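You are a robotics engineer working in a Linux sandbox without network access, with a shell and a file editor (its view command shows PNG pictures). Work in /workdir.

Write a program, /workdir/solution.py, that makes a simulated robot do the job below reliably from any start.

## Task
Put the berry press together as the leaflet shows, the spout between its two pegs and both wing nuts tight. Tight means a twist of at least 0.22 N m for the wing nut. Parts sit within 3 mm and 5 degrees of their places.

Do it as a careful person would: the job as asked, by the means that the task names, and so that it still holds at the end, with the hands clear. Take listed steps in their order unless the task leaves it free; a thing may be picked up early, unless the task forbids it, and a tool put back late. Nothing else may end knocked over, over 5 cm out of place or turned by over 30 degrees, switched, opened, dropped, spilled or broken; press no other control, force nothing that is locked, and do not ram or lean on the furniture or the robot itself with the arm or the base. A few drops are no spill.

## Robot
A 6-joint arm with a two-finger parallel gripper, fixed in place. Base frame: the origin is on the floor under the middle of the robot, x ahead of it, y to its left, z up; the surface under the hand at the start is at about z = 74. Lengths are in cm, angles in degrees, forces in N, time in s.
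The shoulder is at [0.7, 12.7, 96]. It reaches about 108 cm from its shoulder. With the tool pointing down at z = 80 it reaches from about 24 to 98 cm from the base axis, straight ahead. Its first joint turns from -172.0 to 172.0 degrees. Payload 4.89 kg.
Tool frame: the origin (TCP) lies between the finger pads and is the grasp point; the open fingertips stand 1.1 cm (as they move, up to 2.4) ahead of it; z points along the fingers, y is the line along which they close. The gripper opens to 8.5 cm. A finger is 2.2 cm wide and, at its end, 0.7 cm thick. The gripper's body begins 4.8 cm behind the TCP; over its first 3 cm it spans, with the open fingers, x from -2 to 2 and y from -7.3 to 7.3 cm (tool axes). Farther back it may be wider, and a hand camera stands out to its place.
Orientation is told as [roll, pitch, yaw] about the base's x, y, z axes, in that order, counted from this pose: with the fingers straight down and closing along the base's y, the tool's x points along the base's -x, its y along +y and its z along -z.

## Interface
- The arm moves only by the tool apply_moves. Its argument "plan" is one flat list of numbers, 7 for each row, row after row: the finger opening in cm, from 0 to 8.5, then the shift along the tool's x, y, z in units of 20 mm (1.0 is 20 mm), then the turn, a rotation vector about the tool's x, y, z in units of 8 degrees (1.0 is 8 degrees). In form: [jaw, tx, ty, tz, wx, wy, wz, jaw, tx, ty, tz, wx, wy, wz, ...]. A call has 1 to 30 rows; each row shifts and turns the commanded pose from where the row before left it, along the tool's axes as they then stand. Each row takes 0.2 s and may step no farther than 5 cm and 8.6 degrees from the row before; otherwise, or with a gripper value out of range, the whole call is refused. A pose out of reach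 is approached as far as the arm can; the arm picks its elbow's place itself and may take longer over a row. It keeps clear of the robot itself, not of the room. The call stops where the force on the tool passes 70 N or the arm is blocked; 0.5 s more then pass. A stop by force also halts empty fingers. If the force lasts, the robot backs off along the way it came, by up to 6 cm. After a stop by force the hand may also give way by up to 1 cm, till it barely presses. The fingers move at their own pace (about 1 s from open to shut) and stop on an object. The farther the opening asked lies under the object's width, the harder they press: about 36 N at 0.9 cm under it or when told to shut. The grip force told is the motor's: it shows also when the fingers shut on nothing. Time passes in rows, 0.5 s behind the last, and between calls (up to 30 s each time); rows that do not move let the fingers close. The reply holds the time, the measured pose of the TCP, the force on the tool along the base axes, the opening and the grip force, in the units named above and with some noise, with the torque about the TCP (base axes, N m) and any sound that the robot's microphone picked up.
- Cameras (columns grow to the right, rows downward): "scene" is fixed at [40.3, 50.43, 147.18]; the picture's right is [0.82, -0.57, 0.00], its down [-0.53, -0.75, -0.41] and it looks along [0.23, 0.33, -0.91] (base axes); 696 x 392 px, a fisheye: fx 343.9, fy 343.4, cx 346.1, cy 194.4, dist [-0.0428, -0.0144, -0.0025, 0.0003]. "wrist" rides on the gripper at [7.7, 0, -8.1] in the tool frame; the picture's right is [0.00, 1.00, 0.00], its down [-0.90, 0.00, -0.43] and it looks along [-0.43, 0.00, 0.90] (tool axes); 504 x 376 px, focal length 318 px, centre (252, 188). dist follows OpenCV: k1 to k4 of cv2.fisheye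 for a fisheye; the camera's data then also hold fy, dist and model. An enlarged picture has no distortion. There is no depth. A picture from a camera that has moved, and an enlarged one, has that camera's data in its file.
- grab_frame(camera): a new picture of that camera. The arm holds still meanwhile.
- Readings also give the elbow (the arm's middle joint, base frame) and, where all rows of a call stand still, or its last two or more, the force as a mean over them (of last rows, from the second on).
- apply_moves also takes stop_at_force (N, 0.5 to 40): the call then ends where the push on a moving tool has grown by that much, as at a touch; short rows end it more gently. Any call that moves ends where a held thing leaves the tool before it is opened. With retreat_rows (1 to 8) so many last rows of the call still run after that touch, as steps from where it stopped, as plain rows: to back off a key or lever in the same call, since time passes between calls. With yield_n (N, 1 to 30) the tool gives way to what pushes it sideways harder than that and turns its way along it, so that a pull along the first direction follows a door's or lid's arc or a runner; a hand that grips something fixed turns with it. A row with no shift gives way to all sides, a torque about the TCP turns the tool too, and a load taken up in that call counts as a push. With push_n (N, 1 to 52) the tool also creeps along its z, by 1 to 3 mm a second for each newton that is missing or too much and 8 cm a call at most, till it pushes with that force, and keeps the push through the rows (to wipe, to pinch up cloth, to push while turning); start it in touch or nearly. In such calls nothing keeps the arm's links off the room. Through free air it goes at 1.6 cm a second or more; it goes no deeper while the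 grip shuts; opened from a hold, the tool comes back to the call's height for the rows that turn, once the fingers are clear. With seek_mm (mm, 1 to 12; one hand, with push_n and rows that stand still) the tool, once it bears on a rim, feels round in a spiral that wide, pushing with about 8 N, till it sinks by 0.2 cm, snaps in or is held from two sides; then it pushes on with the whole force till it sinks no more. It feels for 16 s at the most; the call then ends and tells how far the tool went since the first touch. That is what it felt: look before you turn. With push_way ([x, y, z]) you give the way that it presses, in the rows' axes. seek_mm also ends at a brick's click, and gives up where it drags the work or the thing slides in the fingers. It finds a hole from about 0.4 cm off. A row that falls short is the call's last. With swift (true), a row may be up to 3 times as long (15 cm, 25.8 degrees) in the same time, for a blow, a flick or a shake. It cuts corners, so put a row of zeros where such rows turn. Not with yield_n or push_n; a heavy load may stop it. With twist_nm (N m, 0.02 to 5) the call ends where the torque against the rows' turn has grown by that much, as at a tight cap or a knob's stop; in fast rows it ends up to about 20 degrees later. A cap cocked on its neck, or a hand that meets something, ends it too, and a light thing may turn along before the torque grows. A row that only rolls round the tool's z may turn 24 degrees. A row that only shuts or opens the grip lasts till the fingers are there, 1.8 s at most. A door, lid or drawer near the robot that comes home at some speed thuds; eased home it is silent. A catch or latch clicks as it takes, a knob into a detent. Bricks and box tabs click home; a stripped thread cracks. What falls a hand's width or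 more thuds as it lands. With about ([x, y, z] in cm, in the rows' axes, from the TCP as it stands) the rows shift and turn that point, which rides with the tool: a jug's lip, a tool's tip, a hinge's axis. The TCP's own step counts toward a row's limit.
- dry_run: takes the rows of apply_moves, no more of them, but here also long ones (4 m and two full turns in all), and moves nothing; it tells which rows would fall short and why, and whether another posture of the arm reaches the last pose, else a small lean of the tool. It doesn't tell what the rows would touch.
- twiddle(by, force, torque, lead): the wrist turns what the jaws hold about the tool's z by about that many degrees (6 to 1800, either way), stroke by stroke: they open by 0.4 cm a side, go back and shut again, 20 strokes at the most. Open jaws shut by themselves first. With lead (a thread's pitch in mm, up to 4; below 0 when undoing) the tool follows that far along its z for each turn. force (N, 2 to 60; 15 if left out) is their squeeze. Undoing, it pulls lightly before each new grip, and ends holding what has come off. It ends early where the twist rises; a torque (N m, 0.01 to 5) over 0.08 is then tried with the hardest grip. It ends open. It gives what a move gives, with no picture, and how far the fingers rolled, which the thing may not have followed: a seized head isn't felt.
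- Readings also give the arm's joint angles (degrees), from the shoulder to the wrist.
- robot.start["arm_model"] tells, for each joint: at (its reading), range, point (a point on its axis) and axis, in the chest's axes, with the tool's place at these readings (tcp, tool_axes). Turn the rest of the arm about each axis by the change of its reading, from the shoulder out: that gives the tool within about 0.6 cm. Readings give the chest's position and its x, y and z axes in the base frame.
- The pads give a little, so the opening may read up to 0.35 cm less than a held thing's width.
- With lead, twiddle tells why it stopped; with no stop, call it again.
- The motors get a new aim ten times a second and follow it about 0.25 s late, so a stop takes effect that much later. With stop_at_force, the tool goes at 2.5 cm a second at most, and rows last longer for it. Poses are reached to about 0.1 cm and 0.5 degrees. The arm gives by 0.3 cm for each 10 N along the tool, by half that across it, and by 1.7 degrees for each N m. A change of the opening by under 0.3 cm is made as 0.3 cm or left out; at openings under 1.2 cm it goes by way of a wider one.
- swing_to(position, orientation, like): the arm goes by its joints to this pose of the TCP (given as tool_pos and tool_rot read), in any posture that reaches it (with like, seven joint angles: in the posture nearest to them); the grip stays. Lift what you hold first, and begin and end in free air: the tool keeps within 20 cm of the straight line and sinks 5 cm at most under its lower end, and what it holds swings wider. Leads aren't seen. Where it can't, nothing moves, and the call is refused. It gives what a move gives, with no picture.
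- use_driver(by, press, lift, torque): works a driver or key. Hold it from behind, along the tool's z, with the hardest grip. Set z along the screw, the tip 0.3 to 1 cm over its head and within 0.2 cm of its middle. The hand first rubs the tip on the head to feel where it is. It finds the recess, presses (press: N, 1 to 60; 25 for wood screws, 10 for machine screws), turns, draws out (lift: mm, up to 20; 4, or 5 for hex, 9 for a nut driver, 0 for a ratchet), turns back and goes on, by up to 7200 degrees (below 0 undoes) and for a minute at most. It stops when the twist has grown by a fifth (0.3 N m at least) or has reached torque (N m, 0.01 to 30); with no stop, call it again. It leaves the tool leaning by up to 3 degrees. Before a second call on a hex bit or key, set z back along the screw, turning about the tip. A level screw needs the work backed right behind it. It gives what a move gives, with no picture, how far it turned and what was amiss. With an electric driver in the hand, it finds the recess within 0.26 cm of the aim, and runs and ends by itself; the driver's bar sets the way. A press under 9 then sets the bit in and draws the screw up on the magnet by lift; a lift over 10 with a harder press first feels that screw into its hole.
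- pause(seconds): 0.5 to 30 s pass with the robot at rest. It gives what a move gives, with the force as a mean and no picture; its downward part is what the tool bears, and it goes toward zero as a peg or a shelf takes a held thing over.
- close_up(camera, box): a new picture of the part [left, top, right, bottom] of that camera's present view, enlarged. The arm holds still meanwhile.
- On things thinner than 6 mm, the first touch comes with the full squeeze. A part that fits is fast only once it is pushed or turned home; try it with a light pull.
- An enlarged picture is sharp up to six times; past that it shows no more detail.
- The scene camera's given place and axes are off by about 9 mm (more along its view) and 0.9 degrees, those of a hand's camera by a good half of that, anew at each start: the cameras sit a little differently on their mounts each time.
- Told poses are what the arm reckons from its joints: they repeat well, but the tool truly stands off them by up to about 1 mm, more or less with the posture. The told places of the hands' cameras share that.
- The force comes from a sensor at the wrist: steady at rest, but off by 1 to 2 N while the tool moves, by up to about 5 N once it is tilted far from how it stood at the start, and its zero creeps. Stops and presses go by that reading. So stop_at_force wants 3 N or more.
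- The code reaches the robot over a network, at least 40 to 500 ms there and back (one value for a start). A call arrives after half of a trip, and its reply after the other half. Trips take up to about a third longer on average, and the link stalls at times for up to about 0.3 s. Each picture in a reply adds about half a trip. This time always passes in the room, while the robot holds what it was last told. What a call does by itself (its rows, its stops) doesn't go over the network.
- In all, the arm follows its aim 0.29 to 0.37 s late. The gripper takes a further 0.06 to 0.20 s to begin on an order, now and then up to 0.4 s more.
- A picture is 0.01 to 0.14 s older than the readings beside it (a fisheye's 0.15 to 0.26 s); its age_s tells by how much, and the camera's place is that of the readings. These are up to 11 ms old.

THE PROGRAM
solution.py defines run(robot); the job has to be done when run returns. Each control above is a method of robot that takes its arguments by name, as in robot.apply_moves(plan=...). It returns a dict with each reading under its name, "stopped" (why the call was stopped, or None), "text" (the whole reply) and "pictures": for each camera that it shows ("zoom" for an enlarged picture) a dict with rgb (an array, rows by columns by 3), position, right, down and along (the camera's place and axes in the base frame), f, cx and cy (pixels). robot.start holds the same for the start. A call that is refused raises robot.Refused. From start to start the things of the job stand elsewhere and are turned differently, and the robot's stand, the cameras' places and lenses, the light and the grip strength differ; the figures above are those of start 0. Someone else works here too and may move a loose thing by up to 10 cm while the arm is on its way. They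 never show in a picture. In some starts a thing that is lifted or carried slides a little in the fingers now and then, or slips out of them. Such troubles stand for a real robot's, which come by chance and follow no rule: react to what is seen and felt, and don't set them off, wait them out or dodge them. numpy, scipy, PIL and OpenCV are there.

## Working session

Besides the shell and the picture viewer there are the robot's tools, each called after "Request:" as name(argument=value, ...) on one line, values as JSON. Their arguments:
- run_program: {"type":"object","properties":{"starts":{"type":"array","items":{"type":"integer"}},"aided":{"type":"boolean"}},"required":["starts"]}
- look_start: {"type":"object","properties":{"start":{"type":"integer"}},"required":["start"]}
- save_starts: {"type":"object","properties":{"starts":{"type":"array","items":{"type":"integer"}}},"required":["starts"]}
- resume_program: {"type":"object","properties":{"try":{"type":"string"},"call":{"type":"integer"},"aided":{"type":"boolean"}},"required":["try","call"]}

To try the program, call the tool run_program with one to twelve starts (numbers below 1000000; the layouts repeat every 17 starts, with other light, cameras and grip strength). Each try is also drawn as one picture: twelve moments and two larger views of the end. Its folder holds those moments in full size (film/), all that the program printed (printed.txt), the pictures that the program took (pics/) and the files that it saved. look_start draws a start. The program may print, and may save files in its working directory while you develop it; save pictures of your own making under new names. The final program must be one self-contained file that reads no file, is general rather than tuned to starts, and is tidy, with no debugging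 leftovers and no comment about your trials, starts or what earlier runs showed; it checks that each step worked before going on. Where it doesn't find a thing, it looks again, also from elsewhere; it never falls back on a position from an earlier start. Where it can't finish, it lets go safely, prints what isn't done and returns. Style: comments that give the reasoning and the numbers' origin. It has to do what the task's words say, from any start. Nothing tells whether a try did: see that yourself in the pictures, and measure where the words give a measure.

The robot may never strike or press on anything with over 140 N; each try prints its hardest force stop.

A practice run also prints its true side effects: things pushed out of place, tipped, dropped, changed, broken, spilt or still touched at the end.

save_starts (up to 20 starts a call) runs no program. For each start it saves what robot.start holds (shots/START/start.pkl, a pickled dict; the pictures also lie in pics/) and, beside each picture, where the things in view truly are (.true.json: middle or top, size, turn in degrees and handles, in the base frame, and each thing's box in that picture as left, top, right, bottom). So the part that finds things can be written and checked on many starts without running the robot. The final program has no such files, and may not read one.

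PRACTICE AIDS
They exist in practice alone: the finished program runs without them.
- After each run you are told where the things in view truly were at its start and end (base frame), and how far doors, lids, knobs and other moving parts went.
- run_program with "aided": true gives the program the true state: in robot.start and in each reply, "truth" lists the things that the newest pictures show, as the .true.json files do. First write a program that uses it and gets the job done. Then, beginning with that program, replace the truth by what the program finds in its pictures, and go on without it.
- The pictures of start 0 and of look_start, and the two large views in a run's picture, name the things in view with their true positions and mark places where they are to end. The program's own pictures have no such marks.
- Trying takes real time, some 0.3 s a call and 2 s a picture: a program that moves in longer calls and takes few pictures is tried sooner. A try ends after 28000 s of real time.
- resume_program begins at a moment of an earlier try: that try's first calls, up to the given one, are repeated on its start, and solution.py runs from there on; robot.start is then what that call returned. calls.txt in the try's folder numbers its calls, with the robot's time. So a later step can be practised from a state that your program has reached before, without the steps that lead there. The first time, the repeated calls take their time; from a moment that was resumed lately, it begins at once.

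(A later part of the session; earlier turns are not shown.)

```bash
cd /workdir && cat src/5_scene.py
```

```text
# ---------------------------------------------------------------------------------------------
# Finding the things
# ---------------------------------------------------------------------------------------------

LIKELY = 0.35                                 # colour score; a part gives 0.5 to 0.9
SURE = 0.68                                   # share of edges found; a right fit gives about 0.9
MOVED_BY = 13.0                               # someone may move a thing by 10 cm
EVERYWHERE = ([35, 0], 95)                    # a circle round all that the arm can reach


class Scene:
    """What is where, and the ways of looking that keep it known."""

    def __init__(self, arm):
        self.arm, self.things, self.eye = arm, arm.things, Eye(arm)
        self.base = self.holder = None
        self.press, self.stock = [], []       # the base and what is on it; staves in the holder
        self.seen = []                        # things that had a close look since the last setback
        self.spots = []                       # at and between the parts: surely on the table

    def all_of(self, shape):
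        return [thing for thing in self.things if thing.shape is shape]

    def forget(self, part):
        """The part is no longer known to be anywhere."""
        part.handled = True
        for group in (self.press, self.stock, self.seen):
            if part in group:
                group.remove(part)

    def survey(self, offset=0):
        """Pictures of all the table in reach, from two arcs over everything that stands there."""
        arm, views = self.arm, []
        if self.things:
            arm.travel(tool_pose(*(along(self.bearing) * 48)[:2], TABLE + 44, self.bearing))
        else:
            arm.move(at(place(arm.aim) * [1, 1, 0] + UP * (TABLE + 41), arm.aim))
        arm.grip(8.5)                         # the hand is empty, and wide fingers hide least
        bearings = np.arange(-75, 76, 30) * (-1 if self.bearing > 0 else 1) + offset
        for radius, height, lean, arc in ((48, 44, 0, bearings), (66, 42, 18, bearings[::-1])):
            for angle in arc:
                try:
                    arm.travel(tool_pose(*(along(angle) * radius)[:2], TABLE + height, angle, lean))
                except NoWay:
                    continue                  # the neighbouring pictures overlap this one
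                views.append(self.eye.snap())
        return views

    @property
    def bearing(self):
        return bearing(place(self.arm.aim))

    def discover(self):
        """Finds every part roughly, learns how the camera sits, and then finds them better."""
        wanted = [('base', BASE, 1), ('pan', PAN, 1), ('stave holder', HOLDER, 1),
                  ('hoop', HOOP, 1), ('ram', RAM, 1), ('beam', BEAM, 1), ('wing nut', NUT, 2),
                  ('leaflet', LEAFLET, 1)]
        views = []
        for offset in (0, 15):
            views += self.survey(offset)
            found = [(score, Thing(name, shape, pose)) for name, shape, count in wanted
                     for score, pose in self.eye.search(views, PATTERNS[shape], *EVERYWHERE, count)]
            missing = [thing.name for score, thing in found if score < LIKELY]
            if not missing:
                break
        if 'base' in missing or 'stave holder' in missing:
            raise Setback('not found: ' + ', '.join(missing))
        self.things[:] = [thing for _, thing in found]
        self.base, self.holder = self.all_of(BASE) + self.all_of(HOLDER)
        self.press = [self.base]
        self.stock = [Thing('stave', STAVE, self.holder.pose @ slot) for slot in HOLDER_SLOTS]
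        self.things += self.stock
        self.calibrate(views)
        for _, thing in found[1:]:
            near = sorted(views, key=lambda view: norm(place(view.tool) - place(thing.pose)))[:5]
            self.fit_on_table(near, thing, thing.pose, 1.5)
        self.seen = [self.base]
        places = [place(thing.pose) for score, thing in found if score > LIKELY]
        self.spots = [(a + b) / 2 for a, b in combinations(places, 2)]
        self.spots += [place(thing.pose) for score, thing in found
                       if score > LIKELY and thing.shape in (PAN, HOOP, RAM, BEAM)]

    def calibrate(self, survey):
        """Seen from all round, the base tells its own pose and that of the camera on its mount.
        The survey, which has it off the middle of the picture, tells the camera's roll."""
        base, eye, views = self.base, self.eye, []
        for distance, side, lean in ((42, 0, 20), (38, -60, -10), (42, -130, 15), (34, 0, -10),
                                     (38, 60, 15), (42, 130, -10)):
            self.face([base], distance, side, lean)
            views.append(eye.zoom(base.points(), 2.0))
        eye.fit(views + survey, [base], (1.2, 1.2, 0, 0, 0, 3), None, (0.8, 0.8, 1, 0.8, 0.8, 0.8))
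        if eye.fit(views + survey, [base], (0.2, 0.2, 0, 0, 0, 0.5), None, (0.3,) * 6) < 0.42:
            raise Setback('the base does not look as it should')

        def paint_at_pegs(pose):              # the pegs are bare metal, and not placed evenly
            pegs = moved(pose, [[(x, y, PLATE_TOP + z) for x, y in PEGS] for z in (0.4, 0.8, 1.2)])
            return sum(lookup(view.colour('green'), view.project(pegs, eye.mount), 0.5).sum()
                       for view in views)
        base.pose = min((base.pose @ half for half in turns(360, 180)), key=paint_at_pegs)

    def face(self, group, distance=38, side=0, lean=5):
        """Brings the camera to where it sees the things best, near the asked side and lean."""
        points = np.vstack([thing.points() for thing in group])
        middle = (points.min(0) + points.max(0)) / 2
        obstacles, hiding = self.arm.obstacles(), self.arm.obstacles(skip=group)
        options = []
        for farther, aside, tipped in product((0, 6), (0, 30, -30, 60, -60), (0, 12, -12, 24, 36)):
            pose = viewing_pose(middle, distance + farther, bearing(middle) + side + aside,
                                lean + tipped)
            if self.arm.room(pose, obstacles, 8.5, self.arm.cargo()) > 2:
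                hidden = hiding.hide(points[::4] + 0.3 * UP, moved(pose, CAMERA_AT), 0).mean()
                options.append((3 * hidden + farther / 10 + abs(aside) / 60 + abs(tipped) / 40, pose))
        for _, pose in sorted(options, key=lambda option: option[0])[:5]:
            try:
                self.arm.travel(pose)
            except NoWay:
                continue
            if self.arm.held is None and self.arm.jaw < 8.5:
                self.arm.grip(8.5)
            return
        raise Setback(f'the camera finds no place to see the {group[0].name} from')

    def group_of(self, thing):
        if thing is self.holder:
            return [thing] + self.stock
        return self.press if thing is self.base else [thing]

    def fit_on_table(self, views, thing, pose, reach=0.8):
        yaw = np.degrees(1.2 * reach / np.percentile(norm(thing.shape.edges[:, :2]), 80))
        starts = [pose @ variant for variant in PATTERNS[thing.shape].variants]
        return self.eye.best_fit(views, self.group_of(thing), starts,
                                 (reach, reach, 0, 0, 0, min(yaw, 14)))

    def candidates(self, views, thing, middle, reach):
        """Where the colours hint that the thing stands, best first, but not where its twin is."""
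        if thing.shape not in PATTERNS:
            return []
        twins = [other.middle() for other in self.all_of(thing.shape) if other is not thing]
        found = self.eye.search(views, PATTERNS[thing.shape], middle, reach, 2)
        poses = [pose for score, pose in found
                 if score > LIKELY and all(norm((twin - place(pose))[:2]) > 2 for twin in twins)]
        if thing in (self.base, self.holder):     # they look the same turned round, but weren't
            return [pose @ turn(UP * 180 * (pose[:3, 0] @ thing.pose[:3, 0] < 0)) for pose in poses]
        return poses

    def find(self, thing):
        subject = self.holder if thing in self.stock else thing
        if subject not in self.seen:
            self.locate(subject)
            self.seen.append(subject)

    def whereabouts(self, thing):
        """Where to look for a thing: where it was, then where a new survey hints at it."""
        yield thing.pose
        views = self.survey(15)
        yield from self.candidates(views, thing, *EVERYWHERE)[:1]
        if thing.handled:
            yield from self.eye.search_freely(views, thing, *EVERYWHERE)[:1]

    def locate(self, thing):
        group, last = self.group_of(thing), thing.pose
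        for pose in self.whereabouts(thing):
            carry(group, pose)
            if (self.locate_fallen(thing) if thing.handled
                    else any(self.locate_upright(thing, side) for side in (0, 60, -60))):
                return
            carry(group, last)
        thing.handled = thing not in (self.base, self.holder)     # it may have been knocked over
        raise Setback(f'the {thing.name} is not to be found')

    def locate_upright(self, thing, side):
        """Finds a thing that stands on the table near where it is believed to be."""
        group, last = self.group_of(thing), thing.pose
        self.face(group, 38, side)
        for pose in self.candidates([self.eye.snap()], thing, thing.middle(), MOVED_BY):
            outline = []
            for variant in PATTERNS[thing.shape].variants:
                carry(group, pose @ variant)
                outline += [member.points() for member in group]
            if norm((pose - last)[:2, 3]) > 5:
                self.face(group, 38, side)
            if self.fit_on_table([self.eye.zoom(np.vstack(outline))], thing, pose) > SURE:
                return True
        carry(group, last)
        return False

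    def locate_fallen(self, thing):
        """Finds a part in any pose near where it is believed to be: from afar, then closely."""
        eye, last = self.eye, thing.pose
        views = self.look_round([thing], 42, 30)
        for thing.pose in eye.search_freely(views, thing, thing.middle(), 22)[:1] + [last]:
            views, size = self.look_round([thing], 30, 3.5), norm(np.ptp(thing.corners(), axis=0))
            starts = eye.search_freely(views, thing, thing.middle(), size / 2 + 2)[:12]
            if thing.shape is PAN:            # the rim tells neither its turn nor which side is up
                upright = [pose for pose in starts if tilt_of(pose) < 90][:1]
                starts = [pose @ variant for pose in upright for variant in PATTERNS[PAN].variants]
            if self.fit_freely(views, thing, [last, thing.pose] + starts) > SURE:
                if thing.shape in (STAVE, BEAM) and tilt_of(thing.pose) > 90:
                    thing.pose = thing.pose @ end_over_end(thing.shape)
                return True
        thing.pose = last
        return False

    def fit_freely(self, views, thing, starts):
        """Fits all of a pose from each start, letting the edges stray by about 0.5 cm."""
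        sizes = thing.shape.edges[:, :3].var(0)
        angles = np.minimum(np.degrees(0.4 / np.sqrt(sizes.sum() - sizes)), 12)
        results = []
        for thing.pose in starts:
            frame = at(thing.middle(), thing.pose)
            support = self.eye.best_fit(views, [thing], [thing.pose], (0.4, 0.4, 0.4, *angles), frame)
            results.append((support, thing.pose))
        support, thing.pose = max(results, key=lambda result: result[0])
        if thing.corners()[:, 2].min() < TABLE + 0.25:
            thing.pose = thing.on_table(thing.pose)
        return support

    def look_round(self, parts, distance, margin):
        """Views of the parts from two sides and from straight above."""
        views = []
        for side, lean in ((-50, 15), (50, 15), (0, -13)):
            self.face(parts, distance, side, lean)
            views.append(self.eye.zoom(np.vstack([part.points() for part in parts]), margin))
        return views

    def track(self, views, bearer):
        """Fits the base or the pan anew, or else the whole press, and moves all of the press
        with it: it may have been pushed, and each posture of the arm errs in its own way."""
        before, best = bearer.pose, 0.0
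        press = sorted(self.press, key=lambda thing: thing is not bearer)
        for group in ([bearer], press):
            best = max(best, self.eye.best_fit(views, group, [before], (0.45, 0.45, 0.15, 0, 0, 1.5)))
            after = bearer.pose
            carry(group, before)
            if best > 0.6:
                carry(press, after)
                break
        return best > 0.35

    def fit_held(self, views):
        """Fits the held part. Mostly it has only slid down between the pads, if at all; that it
        has swivelled or slid sideways is believed only where that fits much better."""
        arm, thing = self.arm, self.arm.held
        starts = [shift(-UP * slid) @ arm.pose @ arm.hold for slid in np.arange(0, 2.5, 0.6)]
        pads, needed = flat(*moved(arm.pose, UP), bearing(arm.pose[:3, 1]) + 90), 0.5
        for spread in ((0.1, 0.35, 0.45, 3, 3, 1.5), (0.6, 0.35, 0.5, 3, 9, 1.5)):
            support = self.eye.best_fit(views, [thing], starts, spread, pads)
            if support > needed:
                arm.hold, needed = inv(arm.pose) @ thing.pose, support + 0.13
        thing.pose = arm.pose @ arm.hold

    def inspect(self, parts, distance=30):
        """Looks at parts on the press; gives the views."""
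        views = self.look_round(parts, distance, 3.0)
        if not self.track(views, self.base):
            raise Setback('the press is not where it was')
        return views

    def measure(self, views, part, starts=()):
        """Fits a part on the press; tells whether it is there. A stave can only lean."""
        before = part.pose
        if part.shape is STAVE:
            spread, frame = (0.15, 0.1, 0.05, 5, 1, 1), part.pose
        else:
            spread, frame = (0.5, 0.5, 0.5, 3, 3, 3), shift(part.middle())
        if self.eye.best_fit(views, [part], [before, *starts], spread, frame) > 0.5:
            return True
        part.pose = before
        return False
```

```bash
cd /workdir && sed -n 1,300p src/6_job.py
```

```text
# ---------------------------------------------------------------------------------------------
# Holding and placing
# ---------------------------------------------------------------------------------------------

ATTEMPTS = 8
NEAR, LEVEL = 0.3, 5.0                        # the task's 3 mm and 5 degrees
HOVER = 6.0                                   # height over a grip from which it is checked
CLEAR = 2.2                                   # height over a seat's entry from which it is aimed at
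PECKS = [(0, 0), (0.22, 0), (-0.22, 0), (0, 0.22), (0, -0.22), (0.44, 0), (-0.44, 0)]
PITCH = 0.15                                  # of the rods' thread
THREAD_START = 19.9                           # over the table: a nut slides down the rod so far
TIGHT = 0.42                                  # N m at rest; the task's 0.22 plus the sensor's noise


class Grip:
    """A way to hold a part: the tool's pose in the part's frame, and the finger openings.

    tip is where the middle of the fingertips' edge goes when the tool is upright. A leaning
    tool is raised and put ahead, so that the lower corner of that edge takes its place.
    """

    def __init__(self, tip, yaw, lean, width, before, after, cost=0.0, cant=np.eye(4)):
        slant = np.sin(np.radians(lean))
        tip = np.array(tip) + along(yaw) * 1.3 * slant + UP * 1.1 * abs(slant)
        self.pose = shift(tip) @ cant @ tool_pose(0, 0, 0, yaw, lean) @ shift(-UP * fingertip(width))
        self.width, self.before, self.after = width, before, after
        self.cost = cost + abs(lean) / 30
        self.way = UP                         # the side from which the hand comes
        self.kind = (width, round(yaw / 10), lean)


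def leans(most):
    return range(-most, most + 1, 15)


GRIPS = {
    # One finger deep in a stave's pocket and one outside: the rim alone gives too little hold.
    # Canted, the fingers bear where the pan's weight presses. Two grips lie aside, to miss a peg.
    PAN: [Grip(along(a) * 7.4 + along(a + 90) * aside + UP * 1.1, a + side, lean, 2.12, 2.5, 2.5,
               cost=abs(aside) / 4 + abs(lean) / 8, cant=turn(along(a + 90) * 8))
          for a, aside in ((0, 0), (45, 0), (90, 0), (135, 0), (180, 0), (225, 0.5), (315, -0.5))
          for side in (90, -90) for lean in (0, 8, -8, 16, -16)],
    # By the faces, or by the edges where a rod leaves no room for a finger.
    STAVE: [Grip(UP * tip, yaw + side, lean, *openings, cost=(tip - 7.8) / 2 + yaw / 300)
            for yaw, openings in ((0, (1.0, 2.6, 1.8)), (90, (3.8, 4.8, 4.6)))
            for tip in (7.8, 8.7) for side in (0, 180) for lean in leans(15)],
    # By its wall, and not deep: the inner finger comes down on a stave's top.
    HOOP: [Grip(along(a) * 6.0 + UP * 1.3, a + side, lean, 1.3, 3.5, 2.4, cost=abs(lean) / 30)
           for a in range(0, 360, 45) for side in (90, -90) for lean in leans(15)],
    RAM: [Grip(UP * 8.4, yaw, lean, 3.2, 5.5, 4.5) for yaw in range(0, 360, 30) for lean in leans(30)],
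    # Off its middle, so that the camera sees one of the holes.
    BEAM: [Grip(UP * 0.4 - along(yaw) * 4, yaw, lean, 3.6, 5.5, 5.0)
           for yaw in (0, 180) for lean in leans(30)],
    # By the hub, with the wings between the fingers; or by the wing tips.
    NUT: [Grip(UP * 0.38, yaw + off, lean, 2.16, 3.8, 3.8, cost=abs(off) / 50)
          for yaw in (0, 180) for off in (0, 22, -22) for lean in leans(45)]
    + [Grip(UP * 0.9, yaw, lean, 4.9, 6.2, 6.0, cost=1.0) for yaw in (90, 270) for lean in leans(45)],
}


# Where a part that has fallen over can be pinched: a point, the way across it, and the width.
PINCHES = {
    STAVE: [(UP * z, way, width) for z in (2.5, 5.5, 8.5) for way, width in ((EX, 3.8), (EY, 1.0))],
    BEAM: [([x, 0, 1.1], way, width) for x in (0, 4, -4) for way, width in ((EY, 3.6), (UP, 2.2))],
    RAM: [(UP * z, along(a), 3.2) for z in (5.5, 8) for a in range(0, 180, 20)],
    NUT: [(UP * 2.0, EX, 4.8), (UP * 0.9, UP, 1.8)],
}
RIGHTS_ITSELF = {NUT: 20, RAM: 30, BEAM: 40}  # tilts from which these fall on their feet


def rescue_grips(part):
    """Grips from above on a part that has fallen over. The fingers lie flat on its faces; a
    nut's wing tips have none, and the lower one is reached only with both fingers level."""
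    grips = []
    for point, way, width in PINCHES.get(part.shape, []) if tilt_of(part.pose) > 25 else []:
        point, way = moved(part.pose, point), part.pose[:3, :3] @ way
        slope = np.degrees(np.arcsin(way[2]))
        cant = turn(along(bearing(way) - 90) * (0 if part.shape is NUT else slope))
        deepest = min(1.5, point[2] - part.corners()[:, 2].min() - 0.08)
        for depth, side, lean in product({deepest, min(deepest, 0.4)}, (90, -90), leans(60)):
            if abs(slope) < 35 and (depth == deepest or part.shape is STAVE):
                grip = Grip(point - cant[:3, 2] * depth, bearing(way) + side, lean, width,
                            width + 1.8, width + 1.2, abs(slope) / 30 - depth, cant)
                grip.pose, grip.way = inv(part.pose) @ grip.pose, cant[:3, 2] @ part.pose[:3, :3]
                palm = hand_balls(width)
                palm = palm[palm[:, 2] < -4]
                if (Solids(part.shape.solids).distance(moved(grip.pose, palm[:, :3])) > palm[:, 3]).all():
                    grips.append(grip)
    return grips


class Seat:
    """Where a part goes: poses that are all as good, in the frame of the thing that bears it.

    entry is how far over its seat the part first meets something, and slack how much higher
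    than its seat it may come to a stop. The fingers may come close to the things in brushed.
    A seat with play takes a part that is only partly home, to be brought home in another way.
    """

    def __init__(self, bearer, poses, entry, force, slack=0.5, brushed=(), play=0.0):
        self.bearer, self.poses, self.entry = bearer, poses, entry
        self.force, self.slack, self.brushed, self.play = force, slack, list(brushed), play

    def pose(self, index=0, height=0.0):
        return shift(UP * height) @ self.bearer.pose @ self.poses[index]

    def nearest(self, part):
        return min(map(self.pose, range(len(self.poses))),
                   key=lambda pose: norm(rotvec(part.pose @ inv(pose))))

    def miss(self, part):
        """The step from its place to the part's middle."""
        middle = part.middle()
        return middle - moved(self.nearest(part) @ inv(part.pose), middle)

    def holds(self, part):
        miss, tilt = self.miss(part), tilt_of(part.pose)
        if self.play:
            return norm(miss[:2]) < self.play and miss[2] < self.slack and tilt < 2 * LEVEL
        return norm(miss) < NEAR and tilt < LEVEL


Choice = namedtuple('Choice', 'score grip index')


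class Hand:
    """Takes parts and puts them down."""

    def __init__(self, scene):
        self.scene, self.arm, self.eye = scene, scene.arm, scene.eye
        self.grip = None                      # the one in use
        self.failures = []                    # grips that went wrong; others are tried first

    def ease(self, poses, obstacles, opening):
        """How comfortably the hand fits at these poses: up to 2, and below 0 if it doesn't."""
        room = min(self.arm.room(pose, obstacles, opening) for pose in poses)
        return min(room, 1) + min(map(self.arm.ease, poses)) if room > 0.05 else -np.inf

    def roomiest(self, options, skip, opening):
        """Of some lists of poses, the one that leaves the hand most room."""
        obstacles = self.arm.obstacles(skip)
        scores = [self.ease(poses, obstacles, opening) for poses in options]
        if max(scores) < 0:
            raise Setback('there is no room for the hand')
        return options[np.argmax(scores)]

    def choose(self, part, seat, grips):
        """The grip and the index of the seat's pose that leave most room at both ends."""
        obstacles = self.arm.obstacles([part], floor=0)
        at_seat = self.arm.obstacles([part] + seat.brushed, floor=0)
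        best = Choice(-np.inf, None, None)
        for grip in grips:
            poses = [part.pose @ shift(grip.way * height) @ grip.pose for height in (0, HOVER)]
            taking = 0 if self.arm.held else self.ease(poses, obstacles, grip.before)
            taking -= grip.cost + 0.5 * self.failures.count(grip.kind)
            for index in range(len(seat.poses)):
                if taking + 2 > best.score:
                    poses = [seat.pose(index, z) @ grip.pose for z in (0, seat.entry + CLEAR)]
                    score = taking + self.ease(poses, at_seat, grip.after)
                    if score > best.score:
                        best = Choice(score, grip, index)
        return best if best.grip else None

    def take(self, part, grip):
        arm, way = self.arm, part.pose[:3, :3] @ grip.way
        self.grip = grip
        arm.travel(shift(way * HOVER) @ part.pose @ grip.pose)
        arm.grip(grip.before)
        if self.eye.best_fit([self.eye.zoom(part.points())], [part], [part.pose],
                             (0.5, 0.5, 0, 0, 0, 0 if part.shape is RAM else 4)) < 0.6:
            raise Setback(f'the {part.name} is not where it was')
        grasp = part.pose @ grip.pose
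        arm.settle(shift(way * 3) @ grasp)
        if not arm.touch(grasp, 7, 0.3):
            arm.settle(grasp, 0.08)
        short = (place(arm.pose) - place(grasp)) @ way
        self.scene.forget(part)
        if short > 0.3:
            raise Setback(f'the fingers met something over the {part.name}')
        arm.grip(0.0)
        if abs(arm.gap - grip.width) > (0.35 if grip in GRIPS[part.shape] else 0.7):
            arm.grip(grip.before)
            raise Setback(f'the fingers missed the {part.name}')
        arm.held, arm.hold = part, inv(shift(way * short) @ grasp) @ part.pose
        arm.width = arm.gap
        arm.rise(4.0, 1.2)

    def aim_at(self, seat, index):
        """Hovers over the seat, and looks at it and at the part until the two are in line."""
        arm, scene, part = self.arm, self.scene, self.arm.held
        for look in range(4):
            goal = seat.pose(index, seat.entry + CLEAR) @ inv(arm.hold)
            if look == 0 or norm(place(goal) - place(arm.aim)) > 1.5:
                arm.travel(goal, 3.0)
            else:
                arm.move(goal, 1.0)
            wide = self.eye.snap()
            scene.fit_held([self.eye.zoom(part.points(), 1.5)])
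            if seat.bearer in scene.press and not scene.track([wide], seat.bearer):
                raise Setback(f'the {seat.bearer.name} is not where it was')
            wanted = moved(seat.pose(index, seat.entry + CLEAR), part.shape.edges[:, :3])
            if norm(part.points() - wanted).max() < 0.45:
                return

    def put(self, seat, index):
        """Lowers the held part into its seat, by feel, and lets go only when it is down.

        Pockets and holes take a part from 0.15 cm off, so where it meets a rim it is lifted a
        little and tried beside that place; if that is in vain too, it is looked at anew.
        """
        arm, part = self.arm, self.arm.held
        for _ in range(3):
            self.aim_at(seat, index)
            short = seat.entry
            for x, y in PECKS:
                aside = shift([x, y, 0]) @ inv(arm.hold)
                arm.settle(seat.pose(index, short + 0.5) @ aside)
                arm.touch(seat.pose(index, -0.6) @ aside, seat.force)
                short = part.pose[2, 3] - seat.pose(index)[2, 3]
                if short < seat.slack:
                    part.pose = seat.pose(index)
                    return self.release()
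                arm.rise(0.5)
            print(f'The {part.name} stopped {short:.1f} cm short of its place.')
            arm.rise(seat.entry + CLEAR - short - 0.5, 1.0)
        raise Setback(f'the {part.name} does not go in')

    def release(self):
        arm = self.arm
        arm.let_go(self.grip.after)
        self.grip = None
        if tilt_of(arm.aim @ DOWN) > 35:      # a finger may lie under the part
            arm.move(arm.aim @ shift(-UP * 3), 1.0)
        arm.rise(4.5, 1.5)

    def free_spots(self, part):
        """Seats on the table, best first: upright; so little tilted that the part falls on its
        foot; and as it is. Each has the three free spots that are handiest for the arm."""
        obstacles, corners = self.arm.obstacles([part], floor=0), np.vstack(part.shape.corners)
        flips = [np.eye(4)] + [end_over_end(part.shape)] * (part.shape in (STAVE, BEAM))
        spots = sorted(self.scene.spots, key=lambda spot: (abs(norm(spot[:2]) - 70)
                                                           + 0.3 * norm(spot - place(part.pose))))
        for remaining in (0, RIGHTS_ITSELF.get(part.shape, 0), 180):
            attitudes = []
            for lean in (lean_of((part.pose @ flip)[:3, 2]) for flip in flips):
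                pose = turn(-unit(lean) * max(norm(lean) - remaining, 0)) @ part.pose
                attitudes.append(shift(-moved(pose, corners).mean(0)) @ pose)
            options = ([part.on_table(shift(spot) @ t @ attitude)
                        for t in turns(360, 30) for attitude in attitudes] for spot in spots)
            free = ([pose for pose in poses
                     if obstacles.distance(moved(pose, part.shape.edges[:, :3])).min() > 3]
                    for poses in options)
            poses = sum(islice(filter(None, free), 3), [])
            yield Seat(Thing('table', Shape(), np.eye(4)), poses, 1.5, 6, 1.5)

    def make_handy(self, part, seat):
        """Sets a part that has fallen over or lies awkwardly where it can be taken with ease."""
        lying = part.pose
        for spots in self.free_spots(part):
            if tilt_of(lying) < 25:
                scores = []
                for part.pose in spots.poses:
                    choice = self.choose(part, seat, GRIPS[part.shape])
                    scores.append(choice.score if choice else -np.inf)
                part.pose = lying
                spots.poses = [pose for pose, score in zip(spots.poses, scores)
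                               if score > max(scores) - 1]
            if choice := self.choose(part, spots, GRIPS[part.shape] + rescue_grips(part)):
                self.take(part, choice.grip)
                return self.put(spots, choice.index)
        raise Setback(f'there is no way to hold the {part.name}')

    def park(self):
        part = self.arm.held
        for spots in self.free_spots(part):
            if choice := self.choose(part, spots, [self.grip]):
                return self.put(spots, choice.index)
        raise Setback(f'there is no free place for the {part.name}')

    def withdraw(self):
        """Goes straight up till the hand, and what it holds, are clear of everything."""
        arm = self.arm
        for _ in range(5):
            room = arm.room(arm.aim, arm.obstacles(), max(arm.jaw, arm.gap), arm.cargo())
            if room > MARGINS[1] or arm.linkage.solve(shift(UP * 3) @ arm.aim) is None:
                return
            arm.rise(3.0, 1.5)

    def recover(self):
        """After a setback: takes the hand up, empties it, and trusts no earlier look."""
        if self.grip:
            self.failures.append(self.grip.kind)
        self.scene.seen.clear()
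        self.withdraw()
        if self.arm.held is not None:
            self.park()
        self.grip = None

    def bring(self, part, seat):
        """Brings a part to its seat on the press, unless it is there already."""
```

```bash
cd /workdir && sed -n 300,600p src/6_job.py; cat dev/hooks.py; cat tmp/smoke.py; cat tmp/plan.py; cat tmp/ed.py
```

```text
        """Brings a part to its seat on the press, unless it is there already."""
        scene = self.scene
        scene.find(scene.base)
        if part in scene.press:
            return
        if part.shape is STAVE:
            scene.find(scene.holder)
        for _ in range(4):
            scene.find(part)
            if seat.holds(part):
                return scene.press.append(part)
            if choice := self.choose(part, seat, GRIPS[part.shape]):
                self.take(part, choice.grip)
                self.put(seat, choice.index)
                return scene.press.append(part)
            self.make_handy(part, seat)
        raise Setback(f'there is no way to bring the {part.name} to its place')


# ---------------------------------------------------------------------------------------------
# The steps of the leaflet
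# ---------------------------------------------------------------------------------------------

class Job:
    def __init__(self, robot):
        self.arm = Arm(robot, [])
        self.scene = Scene(self.arm)
        self.hand = Hand(self.scene)
        self.seats = {}                       # of the parts that have been given one

    def one(self, shape):
        return self.scene.all_of(shape)[0]

    def install(self, part, seat):
        """Brings a part to its seat, and sees that it is there: at a glance, or failing that
        from all sides."""
        scene = self.scene
        self.seats[part] = seat
        self.hand.bring(part, seat)
        if part.shape is STAVE and self.in_place(part, [scene.eye.zoom(part.points())]):
            return
        if not self.in_place(part, scene.inspect([part])):
            scene.forget(part)
            raise Setback(f'the {part.name} is not in its place')

    def in_place(self, part, views):
        return self.scene.measure(views, part) and self.seats[part].holds(part)

    def fit_pan(self):
        """The pegs, 1.6 cm high, let the pan down only with its spout between the close two."""
        self.install(self.one(PAN), Seat(self.scene.base, [shift(UP * PLATE_TOP)], 1.6, 8))

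    def fit_stave(self, angle):
        """Takes a stave that has gone astray, if there is one, before those in the holder."""
        scene, pan = self.scene, self.one(PAN)
        middle = along(angle) * POCKET_RADIUS + UP * POCKET_FLOOR
        seat = Seat(pan, [flat(*middle, angle + side) for side in (90, -90)], 2.3, 6, 0.75)
        there = [stave for stave in scene.press if stave.shape is STAVE and norm(seat.miss(stave)) < 2]
        astray = [stave for stave in scene.all_of(STAVE) if stave not in scene.stock + scene.press]
        self.install((there + astray + scene.stock)[0], seat)

    def fit_hoop(self):
        """The inner finger lands on a stave before the hoop is down; it drops the rest."""
        hoop, height = self.one(HOOP), POCKET_FLOOR + HOOP_SEAT
        seat = Seat(self.one(PAN), [flat(0, 0, height, yaw) for yaw in range(0, 360, 45)],
                    STAVE_LENGTH - HOOP_SEAT, 10, 1.8, self.scene.all_of(STAVE), 1.2)
        self.seats[hoop] = seat
        self.hand.bring(hoop, seat)
        self.seat_hoop(hoop, seat)

    def seat_hoop(self, hoop, seat):
        """The hoop binds on one stave before it is home. Let go, it tips away from that stave
        and takes it along; and staves that lean in stay so under its weight."""
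        scene, staves = self.scene, self.scene.all_of(STAVE)
        for attempt in range(6):
            views = scene.inspect([hoop])
            scene.measure(views, seat.bearer)
            play = (place(scene.base.pose) - place(seat.bearer.pose)) * [1, 1, 0]
            home = shift(play / 2) @ seat.nearest(hoop)     # between the axes of pan and base
            tipped = [home @ shift(along(a) * -0.8 + UP * 0.45) @ turn(along(a - 90) * 5)
                      for a in range(0, 360, 45)]
            if not scene.measure(views, hoop, [home] + tipped):
                scene.forget(hoop)
                raise Setback('the hoop is not on the staves')
            for stave in staves:
                scene.measure(views, stave)
            top = [along(a) * 6.0 + UP * 2.3 for a in range(0, 360, 45)]
            here, there = moved(hoop.pose, top), moved(home, top)
            high, off = (here - there)[:, 2].argmax(), (here - there).mean(0) * [1, 1, 0]
            leaning = max(tilt_of(stave.pose) for stave in staves)
            if here[high, 2] > there[high, 2] + 0.25:
                self.press_down(here[high], there[high], [hoop] + staves)
            elif max(norm(off), leaning / 10) < 0.15 + 0.02 * attempt:     # 0.1 cm for a degree
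                return
            elif attempt and norm(off) > 0.15:    # it springs back unless it is pressed anew
                ahead = (here @ off).argmax()
                self.press_down(here[ahead], there[ahead], [hoop] + staves)
            hoop.pose = home
            self.spread(home)
        raise Setback('the hoop does not settle on the staves')

    def press_down(self, here, there, skip):
        """Draws a point of a part over its place with the shut fingertips, and presses it home."""
        arm, over = self.arm, np.r_[there[:2], here[2] - 0.35]
        above, first, drawn, last = self.hand.roomiest(
            [[tool_pose(*(point + UP * fingertip(0)), yaw)
              for point in (here + 3 * UP, here - 0.1 * UP, over, there - 0.6 * UP)]
             for yaw in range(0, 360, 30)], skip, 0)
        arm.travel(shift(UP * 5) @ above)
        arm.grip(0.0)
        arm.settle(above)
        arm.touch(first, 8)
        arm.touch(drawn, 20, 0.15)
        arm.touch(last, 15, 0.15)
        arm.rise(4.0, 1.5)

    def spread(self, home):
        """Sets each pair of staves upright, with the backs of the fingers on the basket's axis.

        Opened by 8.35 cm they span a little more than the 10.4 cm between two upright staves.
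        """
        arm, middle = self.arm, moved(home, UP * 2.1)
        poses = self.hand.roomiest(
            [[tool_pose(*middle, yaw_of(home) + first - 45 * k) for k in range(4)]
             for first in range(0, 360, 45)], self.scene.all_of(STAVE) + [self.one(HOOP)], 8.5)
        arm.travel(shift(UP * 4) @ poses[0])
        arm.grip(5.0)
        if arm.touch(poses[0], 6, 0.5):
            raise Setback('the fingers met something in the basket')
        for pose in poses:
            arm.settle(pose)
            try:
                arm.grip(8.35)
            finally:
                arm.grip(5.0)
        arm.rise(4.0, 1.5)

    def fit_ram(self):
        poses = [flat(0, 0, RAM_SEAT, yaw) for yaw in range(0, 360, 30)]
        self.install(self.one(RAM), Seat(self.one(PAN), poses, 9.5, 6))

    def fit_beam(self):
        poses = [flat(0, 0, BEAM_SEAT, yaw) for yaw in (0, 180)]
        self.install(self.one(BEAM), Seat(self.scene.base, poses, ROD_TOP - BEAM_SEAT, 6))

    def nut_seat(self, k, height):
        poses = [flat((ROD_X, -ROD_X)[k], 0, height, yaw) for yaw in range(0, 360, 20)]
        return Seat(self.scene.base, poses, ROD_TOP - height, 5, 1.0, [self.scene.base], 0.35)

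    def fit_nut(self, k):
        """Sets a nut on its rod and runs it down to the beam. It isn't tightened yet: the beam
        rocks on the ram, so one nut alone would only tip it."""
        nut, seat = self.scene.all_of(NUT)[k], self.nut_seat(k, BEAM_SEAT + BEAM_HEIGHT)
        self.seats[nut] = seat
        self.hand.bring(nut, self.nut_seat(k, THREAD_START))
        for _ in range(3):
            height = self.nut_height(nut)
            if height < 0.1:
                return
            self.screw(nut, height / PITCH * 360)
        raise Setback('a wing nut does not go down its rod')

    def nut_height(self, nut):
        """Looks at a nut on its rod; tells how far it is over its place."""
        scene, views = self.scene, self.scene.inspect([nut], 24)
        if not scene.measure(views, nut, [nut.pose @ t for t in turns(180, 15)]):
            scene.forget(nut)
            raise Setback('a wing nut is not on its rod')
        seat = self.seats[nut].pose()
        nut.pose = flat(*place(seat)[:2], nut.pose[2, 3], yaw_of(nut.pose))
        return nut.pose[2, 3] - seat[2, 3]

    def screw(self, nut, angle):
        """Turns a nut clockwise by up to the angle, in half turns. Tells whether it is tight."""
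        arm, beam_top = self.arm, self.seats[nut].pose()[2, 3]

        def grasp(yaw):                       # the fingertips stay 0.5 cm clear of the beam
            return tool_pose(*place(nut.pose)[:2], max(nut.pose[2, 3] + 2.8, beam_top + 2.95), yaw)

        heading = arm.linkage.heading(grasp(0))
        yaw = heading + 75 + wrap(yaw_of(nut.pose) - heading - 75, 180)
        arm.travel(shift(UP * 3.5) @ grasp(yaw))
        arm.grip(6.0)                         # wider than the wings, so that it can turn back
        arm.settle(shift(UP * 2.5) @ grasp(yaw))
        if arm.touch(grasp(yaw), 6):
            raise Setback('the fingers met something over a wing nut')
        while True:
            arm.settle(grasp(yaw), 0.07)
            start = arm.roll
            try:
                tight = self.stroke(min(angle, 180), nut.pose[2, 3] - beam_top < 0.25)
            finally:
                turned = arm.roll - start
                nut.pose = nut.pose @ flat(0, 0, -PITCH * turned / 360, -turned)
                arm.grip(6.0)
            angle, yaw = angle - turned, yaw - turned
            if tight or angle < 10:
                arm.rise(4.0, 1.5)
                return tight
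            arm.twist(-180, 0, 22.5)
            yaw += 180

    def stroke(self, angle, gently):
        """Grips the nut and turns it. Where the torque rises, it goes on in small steps till
        the torque that remains at rest says that the nut is tight."""
        arm, idle = self.arm, self.arm.reading['ft_torque'][2]
        arm.grip(0.0)
        if abs(arm.gap - 2.16) > 0.45:
            raise Setback('the fingers missed a wing nut')
        if arm.twist(angle, PITCH, 6 if gently else 18, twist_nm=0.3):
            while arm.roll < 160:
                if abs(arm.rest()['ft_torque'][2] - idle) >= TIGHT:
                    return True
                arm.twist(7, PITCH, 3.5)
        return False

    def tighten(self, k):
        self.scene.find(self.scene.base)
        if not self.screw(self.scene.all_of(NUT)[k], 900):
            raise Setback('a wing nut does not get tight')

    def review(self):
        """A last look at the whole press, which also takes the hand well clear of it."""
        scene = self.scene
        scene.find(scene.base)
        views = scene.inspect(scene.press[1:], 38)
        for part, seat in self.seats.items():
            seen = scene.measure(views, part)
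            distance, angle = norm(seat.miss(part)), tilt_of(part.pose)
            if seen and (distance > NEAR or angle > LEVEL):
                print(f'Not right: a {part.name} is {distance:.2f} cm and {angle:.0f} degrees off.')

    def steps(self):
        """The staves that face the rods come first: they need the room beside them."""
        return ([('find the parts', self.scene.discover), ('put the pan on', self.fit_pan)]
                + [('stand the staves in', self.fit_stave, angle)
                   for angle in (0, 180, 90, 45, 135, 225, 315, 270)]
                + [('put the hoop on', self.fit_hoop), ('put the ram in', self.fit_ram),
                   ('put the beam on', self.fit_beam)]
                + [('run the wing nuts on', self.fit_nut, k) for k in (0, 1)]
                + [('tighten the wing nuts', self.tighten, k) for k in (1, 0, 1)]
                + [('look it over', self.review)])

    def persist(self, step, *arguments):
        """Tries a step till it works; tells whether it did."""
        for attempt in range(ATTEMPTS):
            try:
                if attempt:
                    self.hand.recover()
                step(*arguments)
                return True
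            except (Setback, self.arm.robot.Refused) as setback:
                print(f'Setback: {setback}.')
        return False

    def run(self):
        steps = self.steps()
        while steps and self.persist(*steps[0][1:]):
            steps.pop(0)
        if steps:
            self.persist(self.hand.recover)
            print('Not done: ' + ', '.join(dict.fromkeys(step[0] for step in steps)) + '.')
        else:
            print('The press is together and both wing nuts are tight.')


def run(robot):
    Job(robot).run()

# ======================= development hooks =======================
import pickle, traceback, time as _time
KINDS={'juice pan':PAN,'press stave':STAVE,'basket hoop':HOOP,'press ram':RAM,'press beam':BEAM,'wing nut':NUT,'berry press base':BASE,'stave holder':HOLDER,'leaflet':LEAFLET}
DEV=dict(views=[],fits=[],truth=[],calls=0,job=None)
import builtins
_F=open('dev.txt','w',buffering=1)
def print(*a): builtins.print(*a,file=_F)
def _log(*a):
    print(f"[{DEV['calls']} {DEV['job'].arm.reading['time_s']:.0f}s v{len(DEV['views'])-1}]",*a)
class _Robot:
    def __init__(s,r): s.r=r; s.start=r.start; s.Refused=r.Refused
    def __getattr__(s,n):
        f=getattr(s.r,n)
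        def g(**k):
            DEV['calls']+=1; r=f(**k)
            if r.get('pictures') and 'truth' in r:
                DEV['truth']=r['truth']
                if DEV.get('step')==0:
                    T=DEV.setdefault('t0',[]); T+=[t for t in r['truth'] if not any(u['name']==t['name'] and norm(np.subtract(u['centre'],t['centre']))<1 for u in T)]; pickle.dump(T,open('truth0.pkl','wb'))
            if n!='dry_run':
                t=r['text']; known=('time_s','tool_','ft_','finger_gap','grasp_force','joint','elbow','chest')
                extra=[l for l in t.split('\n') if l and not l.startswith(known+('mean force',))]
                if n=='apply_moves' and extra: _log('   >',' | '.join(extra).replace("; the commanded pose now lies on the row's line, as far along as the tool got",'').replace('the force on the tool changed by as much as was asked','FORCE').replace('; the commanded pose is now the measured one','')[:230],r['tool_pos'],r['ft_force'],r['ft_torque'][2],r['finger_gap'])
            return r
        return g
_view_of=Eye.view_of
def view_of(s,reply,name):
    v=_view_of(s,reply,name); p=reply['pictures'][name]; v.no=len(DEV['views']); v.truth=reply.get('truth',[])
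    DEV['views'].append(dict(pic=dict(p,rgb=cv2.imencode('.jpg',p['rgb'],[1,97])[1]),tool=v.tool,gap=s.arm.gap,truth=v.truth)); return v
Eye.view_of=view_of
def true_mid(th):
    c=np.vstack(th.shape.corners); m=(c.min(0)+c.max(0))/2
    if th.shape is PAN: m=np.array([0,-1.8,1.42])
    return moved(th.pose,m)
def versus(th,truth):
    T=[t for t in truth if KINDS.get(t['name']) is th.shape]
    if not T: return ''
    m=true_mid(th); t=min(T,key=lambda t:norm(m-t['centre'])); per={HOOP:45,RAM:1e-3,PAN:360,BASE:360}.get(th.shape,180)
    e=m-t['centre']; return f"err({e[0]:.2f},{e[1]:.2f},{e[2]:.2f} w{wrap(yaw_of(th.pose)-t['yaw'],per):.1f} t{tilt_of(th.pose):.1f}/{t['tilt']})"
_best_fit=Eye.best_fit
def best_fit(s,views,group,starts,spread,frame=None):
    rec=dict(views=[v.no for v in views],group=[s.things.index(g) for g in group],things=[(t.name,[k for k,v in KINDS.items() if v is t.shape][0],t.pose) for t in s.things],starts=starts,spread=spread,frame=frame,mount=s.mount)
    b=group[0].pose; q=_best_fit(s,views,group,starts,spread,frame); rec['result']=[g.pose for g in group]; DEV['fits'].append(rec)
    d=inv(frame if frame is not None else shift(place(b))); d=d@group[0].pose@inv(b)@inv(d)
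    _log(f"  fit{len(DEV['fits'])-1} {group[0].name}{'+' if len(group)>1 else ''} {q:.2f} by",np.round(place(d),2),np.round(rotvec(d),1),versus(group[0],views[-1].truth)); return q
Eye.best_fit=best_fit
def report(truth=None):
    job=DEV['job']; truth=truth or DEV['truth']; B=job.scene.base.pose; out=[]
    tb=[t for t in truth if t['name']=='berry press base']
    if tb: B=at(np.r_[tb[0]['centre'][:2],TABLE],B) if norm((place(B)-tb[0]['centre'])[:2])>.15 else B
    for t in truth:
        p=moved(inv(B),t['centre']); S=KINDS.get(t['name']); w=t['yaw']-yaw_of(B)
        if abs(p[0])>12 or abs(p[1])>9 or S is BASE: continue
        if S is STAVE:
            a=round(bearing(p)/45)*45; e=p-along(a)*5.7; out.append(f"s{a%360}({e@along(a):.2f},{e@along(a+90):.2f},{p[2]-8.5:.1f} t{t['tilt']})")
        else:
            e=p-{PAN:[0,-1.8,4.02],HOOP:[0,0,13.15],RAM:[0,0,10.84],BEAM:[0,0,17.94],NUT:[np.sign(p[0])*10.4,0,20.26]}.get(S,0)
            out.append(f"{t['name'].split()[-1]}({e[0]:.2f},{e[1]:.2f},{e[2]:.2f} w{wrap(w,{HOOP:45,BEAM:180,PAN:360}.get(S,1e-3)):.0f} t{t['tilt']})")
    _log('TRUE',' '.join(sorted(out)))
def _wrap(cls,name,after=None):
    f=getattr(cls,name)
    def g(s,*a,**k):
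        _log(name,*[getattr(x,'name',x) for x in a if isinstance(x,(Thing,int,float))]); r=f(s,*a,**k)
        if after: after(s,r,*a)
        return r
    setattr(cls,name,g)
def _chosen(s,r,part,seat,*a):
    g=part.pose@seat.pose; _log(f'  grip {GRIPS[part.shape].index(seat)} w{seat.width} cost {seat.cost:.1f} at',np.round(place(g),1))
_wrap(Hand,'take',_chosen); _wrap(Hand,'make_handy'); _wrap(Hand,'put'); _wrap(Hand,'park'); _wrap(Job,'press_down'); _wrap(Job,'spread'); _wrap(Job,'screw'); _wrap(Scene,'locate'); _wrap(Scene,'inspect',lambda *a:report()); _wrap(Scene,'calibrate',lambda s,r,*a:_log('  base',versus(s.base,DEV['truth']),np.round(place(s.eye.mount),2),np.round(rotvec(s.eye.mount),2)))
def _lost(s,*a):
    r=s.arm.robot.grab_frame(camera='scene')['truth']+s.arm.robot.grab_frame(camera='wrist')['truth']
    _log('AROUND',sorted({(t['name'].split()[-1],*t['centre'],t['yaw'],t['tilt']) for t in r if t['tilt']>3 or norm((place(s.arm.pose)-t['centre'])[:2])<9 and t['name']!='berry press base'}))
_wrap(Hand,'recover',_lost)
_wrap(Hand,'aim_at',lambda s,*a:_log('  load',s.arm.reading['ft_force'],s.arm.reading['grasp_force'],s.arm.gap))
_init=Job.__init__
def init(s,robot): _init(s,robot); DEV['job']=s
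Job.__init__=init
_run=run
def run(robot):
    t0=_time.process_time()
    try: _run(_Robot(robot))
    except Exception: print('CRASH',traceback.format_exc()[-900:]); builtins.print('CRASH',traceback.format_exc()[-120:])
    try:
        r=robot.grab_frame(camera='wrist'); T=r.get('truth',[]); r=robot.grab_frame(camera='scene'); T+=[t for t in r.get('truth',[]) if t not in T]
        if T: report(T)
    except Exception as e: print('no report',e)
    pickle.dump(dict(views=DEV['views'],fits=DEV['fits'],start={k:v for k,v in robot.start.items() if k!='pictures'}),open('log.pkl','wb')); print(f'cpu {_time.process_time()-t0:.0f}s')

def _state(job):
    sc,arm=job.scene,job.arm; ix=lambda L:[sc.things.index(t) for t in L]
    return dict(things=[(t.name,[k for k,v in KINDS.items() if v is t.shape][0],t.pose) for t in sc.things],press=ix(sc.press),stock=ix(sc.stock),seen=ix(sc.seen),spots=sc.spots,seats=[(sc.things.index(p),sc.things.index(q.bearer),q.poses) for p,q in job.seats.items()],mount=job.scene.eye.mount,aim=arm.aim,jaw=arm.jaw,calls=DEV['calls'])
_persist=Job.persist
def persist(s,step,*a):
    if step.__name__!='recover':
        k=DEV['step']=DEV.get('step',-1)+1
        if not DEV.get('first',0)<=k<=DEV.get('last',99): return True
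        _log('==== STEP',k,step.__name__,*a)
        if s.scene.things: pickle.dump(_state(s),open(f'state{k}.pkl','wb'))
    return _persist(s,step,*a)
Job.persist=persist
def load_state(job,path):
    d=pickle.load(open(path,'rb')); sc,arm=job.scene,job.arm
    sc.things[:]=[Thing(n,KINDS[k],p) for n,k,p in d['things']]; T=sc.things
    sc.press=[T[i] for i in d['press']]; sc.stock=[T[i] for i in d['stock']]; sc.seen=[T[i] for i in d['seen']]; sc.spots=d['spots']; job.seats={T[i]:Seat(T[j],P,0,0) for i,j,P in d['seats']}
    sc.base,sc.holder=sc.all_of(BASE)+sc.all_of(HOLDER); job.scene.eye.mount=d['mount']; arm.aim=d['aim']; arm.jaw=d['jaw']; DEV['calls']=d['calls']; job.scene.eye.snap()

_miss=Seat.miss
_inplace=Job.in_place
def in_place(s,part,views):
    r=_inplace(s,part,views); _log('  placed?',part.name,r,np.round(s.seats[part].miss(part),2),round(tilt_of(part.pose),1)); return r
Job.in_place=in_place
_rest=Arm.rest
def rest(s):
    r=_rest(s); _log('  rest torque',r['ft_torque'][2],'roll',s.roll); return r
Arm.rest=rest
_wrap(Job,'nut_height',lambda s,r,*a:_log('  nut height',round(r,2)))
_note=Arm.note
def note(s,reading):
    h=s.held
    try: _note(s,reading)
    except Setback: _log('SLIP',h.name,np.round(place(h.pose),1),'tool',reading['tool_pos']); raise
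Arm.note=note
import os; os.makedirs('/workdir/tmp/sm',exist_ok=True); os.chdir('/workdir/tmp/sm')
exec(open('/workdir/tmp/plan.py').read().split("if __name__")[0]); L=layouts(); exec(open('/workdir/dev/hooks.py').read())
job=make(9,L[9]); DEV['first']=1; DEV['truth']=L[9]; job.arm.robot.grab_frame=lambda camera:{'truth':L[9]}; job.scene.discover=job.review; job.run(); job.hand.recover(); load_state(job,'state5.pkl'); builtins.print('smoke ok',len(open('dev.txt').read()))
# offline planning test with a kinematic fake robot and a perfect eye
import sys,time,glob,pickle,json,cv2,numpy as np
np.set_printoptions(suppress=True,precision=1,linewidth=170)
exec(''.join(open(f).read() for f in sorted(glob.glob('/workdir/src/[0-9]_*.py'))))
from scipy.spatial.transform import Rotation as Rot
KINDS={'juice pan':PAN,'press stave':STAVE,'basket hoop':HOOP,'press ram':RAM,'press beam':BEAM,'wing nut':NUT,'berry press base':BASE,'stave holder':HOLDER,'leaflet':LEAFLET}
def pose_of(t):
    S=KINDS[t['name']]; P=flat(*t['centre'][:2],t['foot_top_z'][0],t['yaw'])
    if S is PAN: P=P@shift([0,1.8,0])
    if S is LEAFLET: P=P@shift([0,-9.65,0])
    return P
def layouts():
    L={}
    for f in glob.glob('/workdir/runs/03[89]_start*/data.pkl'):
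        k=int(f.split('start')[1].split('/')[0]); L[k]=pickle.load(open(f,'rb'))['truth']
    for f in glob.glob('/workdir/runs/*/truth0.pkl'):
        k=int(f.split('start')[1].split('/')[0])%17; L.setdefault(k,pickle.load(open(f,'rb')))
    return L
class Fake:
    class Refused(Exception): pass
    def __init__(s,k):
        s.start=pickle.load(open(f'/workdir/shots/{k}/start.pkl','rb')); s.P=None; s.gap=8.5; s.t=0; s.calls=0
    def reading(s,stopped=None):
        r=Rot.from_matrix((s.P@DOWN)[:3,:3]).as_euler('xyz',degrees=True); sol=s.job.arm.linkage.solve(s.P)
        return {'tool_pos':list(place(s.P)),'tool_rot':list(r),'finger_gap':s.gap,'stopped':stopped,'text':'' if sol else 'out of reach','joint angles':[0]*6+[sol[0] if sol else 0],'ft_torque':[0,0,s.tq],'time_s':s.t,'ft_force':[0,0,0],'grasp_force':0}
    tq=0
    def apply_moves(s,plan,**k):
        s.calls+=1
        for r in np.reshape(plan,(-1,7)):
            assert norm(r[1:4])*2<=5.0 and (norm(r[4:])*8<=8.6 or norm(r[4:6])<1e-6 and abs(r[6])*8<=24),r
            s.P=s.P@shift(r[1:4]*2)@turn(r[4:]*8); s.t+=.2
        g=s.job.hand.grip; s.gap=r[0] if r[0]>0 else (g.width if g else 2.16)
        return s.reading()
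    def dry_run(s,plan): return {'text':''}
    def pause(s,seconds): return s.reading()
def make(k,T):
    r=Fake(k); job=Job(r); r.job=job; r.P=job.arm.pose; sc=job.scene
    sc.things[:]=[Thing(t['name'].split()[-1],KINDS[t['name']],pose_of(t)) for t in T]
    sc.base,sc.holder=sc.all_of(BASE)+sc.all_of(HOLDER); sc.press=[sc.base]; sc.stock=sc.all_of(STAVE); sc.seen=[sc.base]
    sc.spots=[t.pose for t in sc.things if t.shape in (PAN,HOOP,RAM,BEAM)]
    sc.eye.snap=lambda:None; sc.eye.zoom=lambda *a:None; sc.eye.best_fit=lambda v,g,st,*a:(carry(g,st[0]),1.0)[1]
    sc.locate=lambda th:sc.face(sc.group_of(th))
    job.arm.move(at(place(job.arm.aim)*[1,1,0]+UP*(TABLE+41),job.arm.aim))
    def screw(nut,a,f=job.screw):
        f(nut,min(a,200)); nut.pose=at(place(job.seats[nut].pose()),nut.pose); return True
    job.screw=screw
    return job
if __name__=='__main__':
    L=layouts()
    for k in map(int,sys.argv[1:]) if sys.argv[1:] else sorted(L):
        t0=time.time(); job=make(k,L[k]); out=[]; tk=job.hand.take
        def take(part,g):
            if part.shape is not STAVE or g.cost>.8: out.append(f"{part.name}:{GRIPS[part.shape].index(g)}/{g.cost:.1f}")
            return tk(part,g)
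        job.hand.take=take; st=job.steps(); job.steps=lambda:st[1:]
        print(k,end=' '); job.run(); print('   ',*out,f'{job.arm.robot.t:.0f}s {time.time()-t0:.0f}cpu',flush=True)
def sub(f,a,b):
    s=open(f).read(); assert s.count(a)==1,(f,a,s.count(a)); open(f,'w').write(s.replace(a,b))
def cut(f,a,z,b):
    """replace from a up to (not including) z"""
    s=open(f).read(); assert s.count(a)==1,(f,a,s.count(a)); i=s.index(a); j=s.index(z,i) if z else len(s); open(f,'w').write(s[:i]+b+s[j:])
G,H,A,E,S,J=('/workdir/src/'+n+'.py' for n in '1_geometry 2_shapes 3_arm 4_eye 5_scene 6_job'.split())
```

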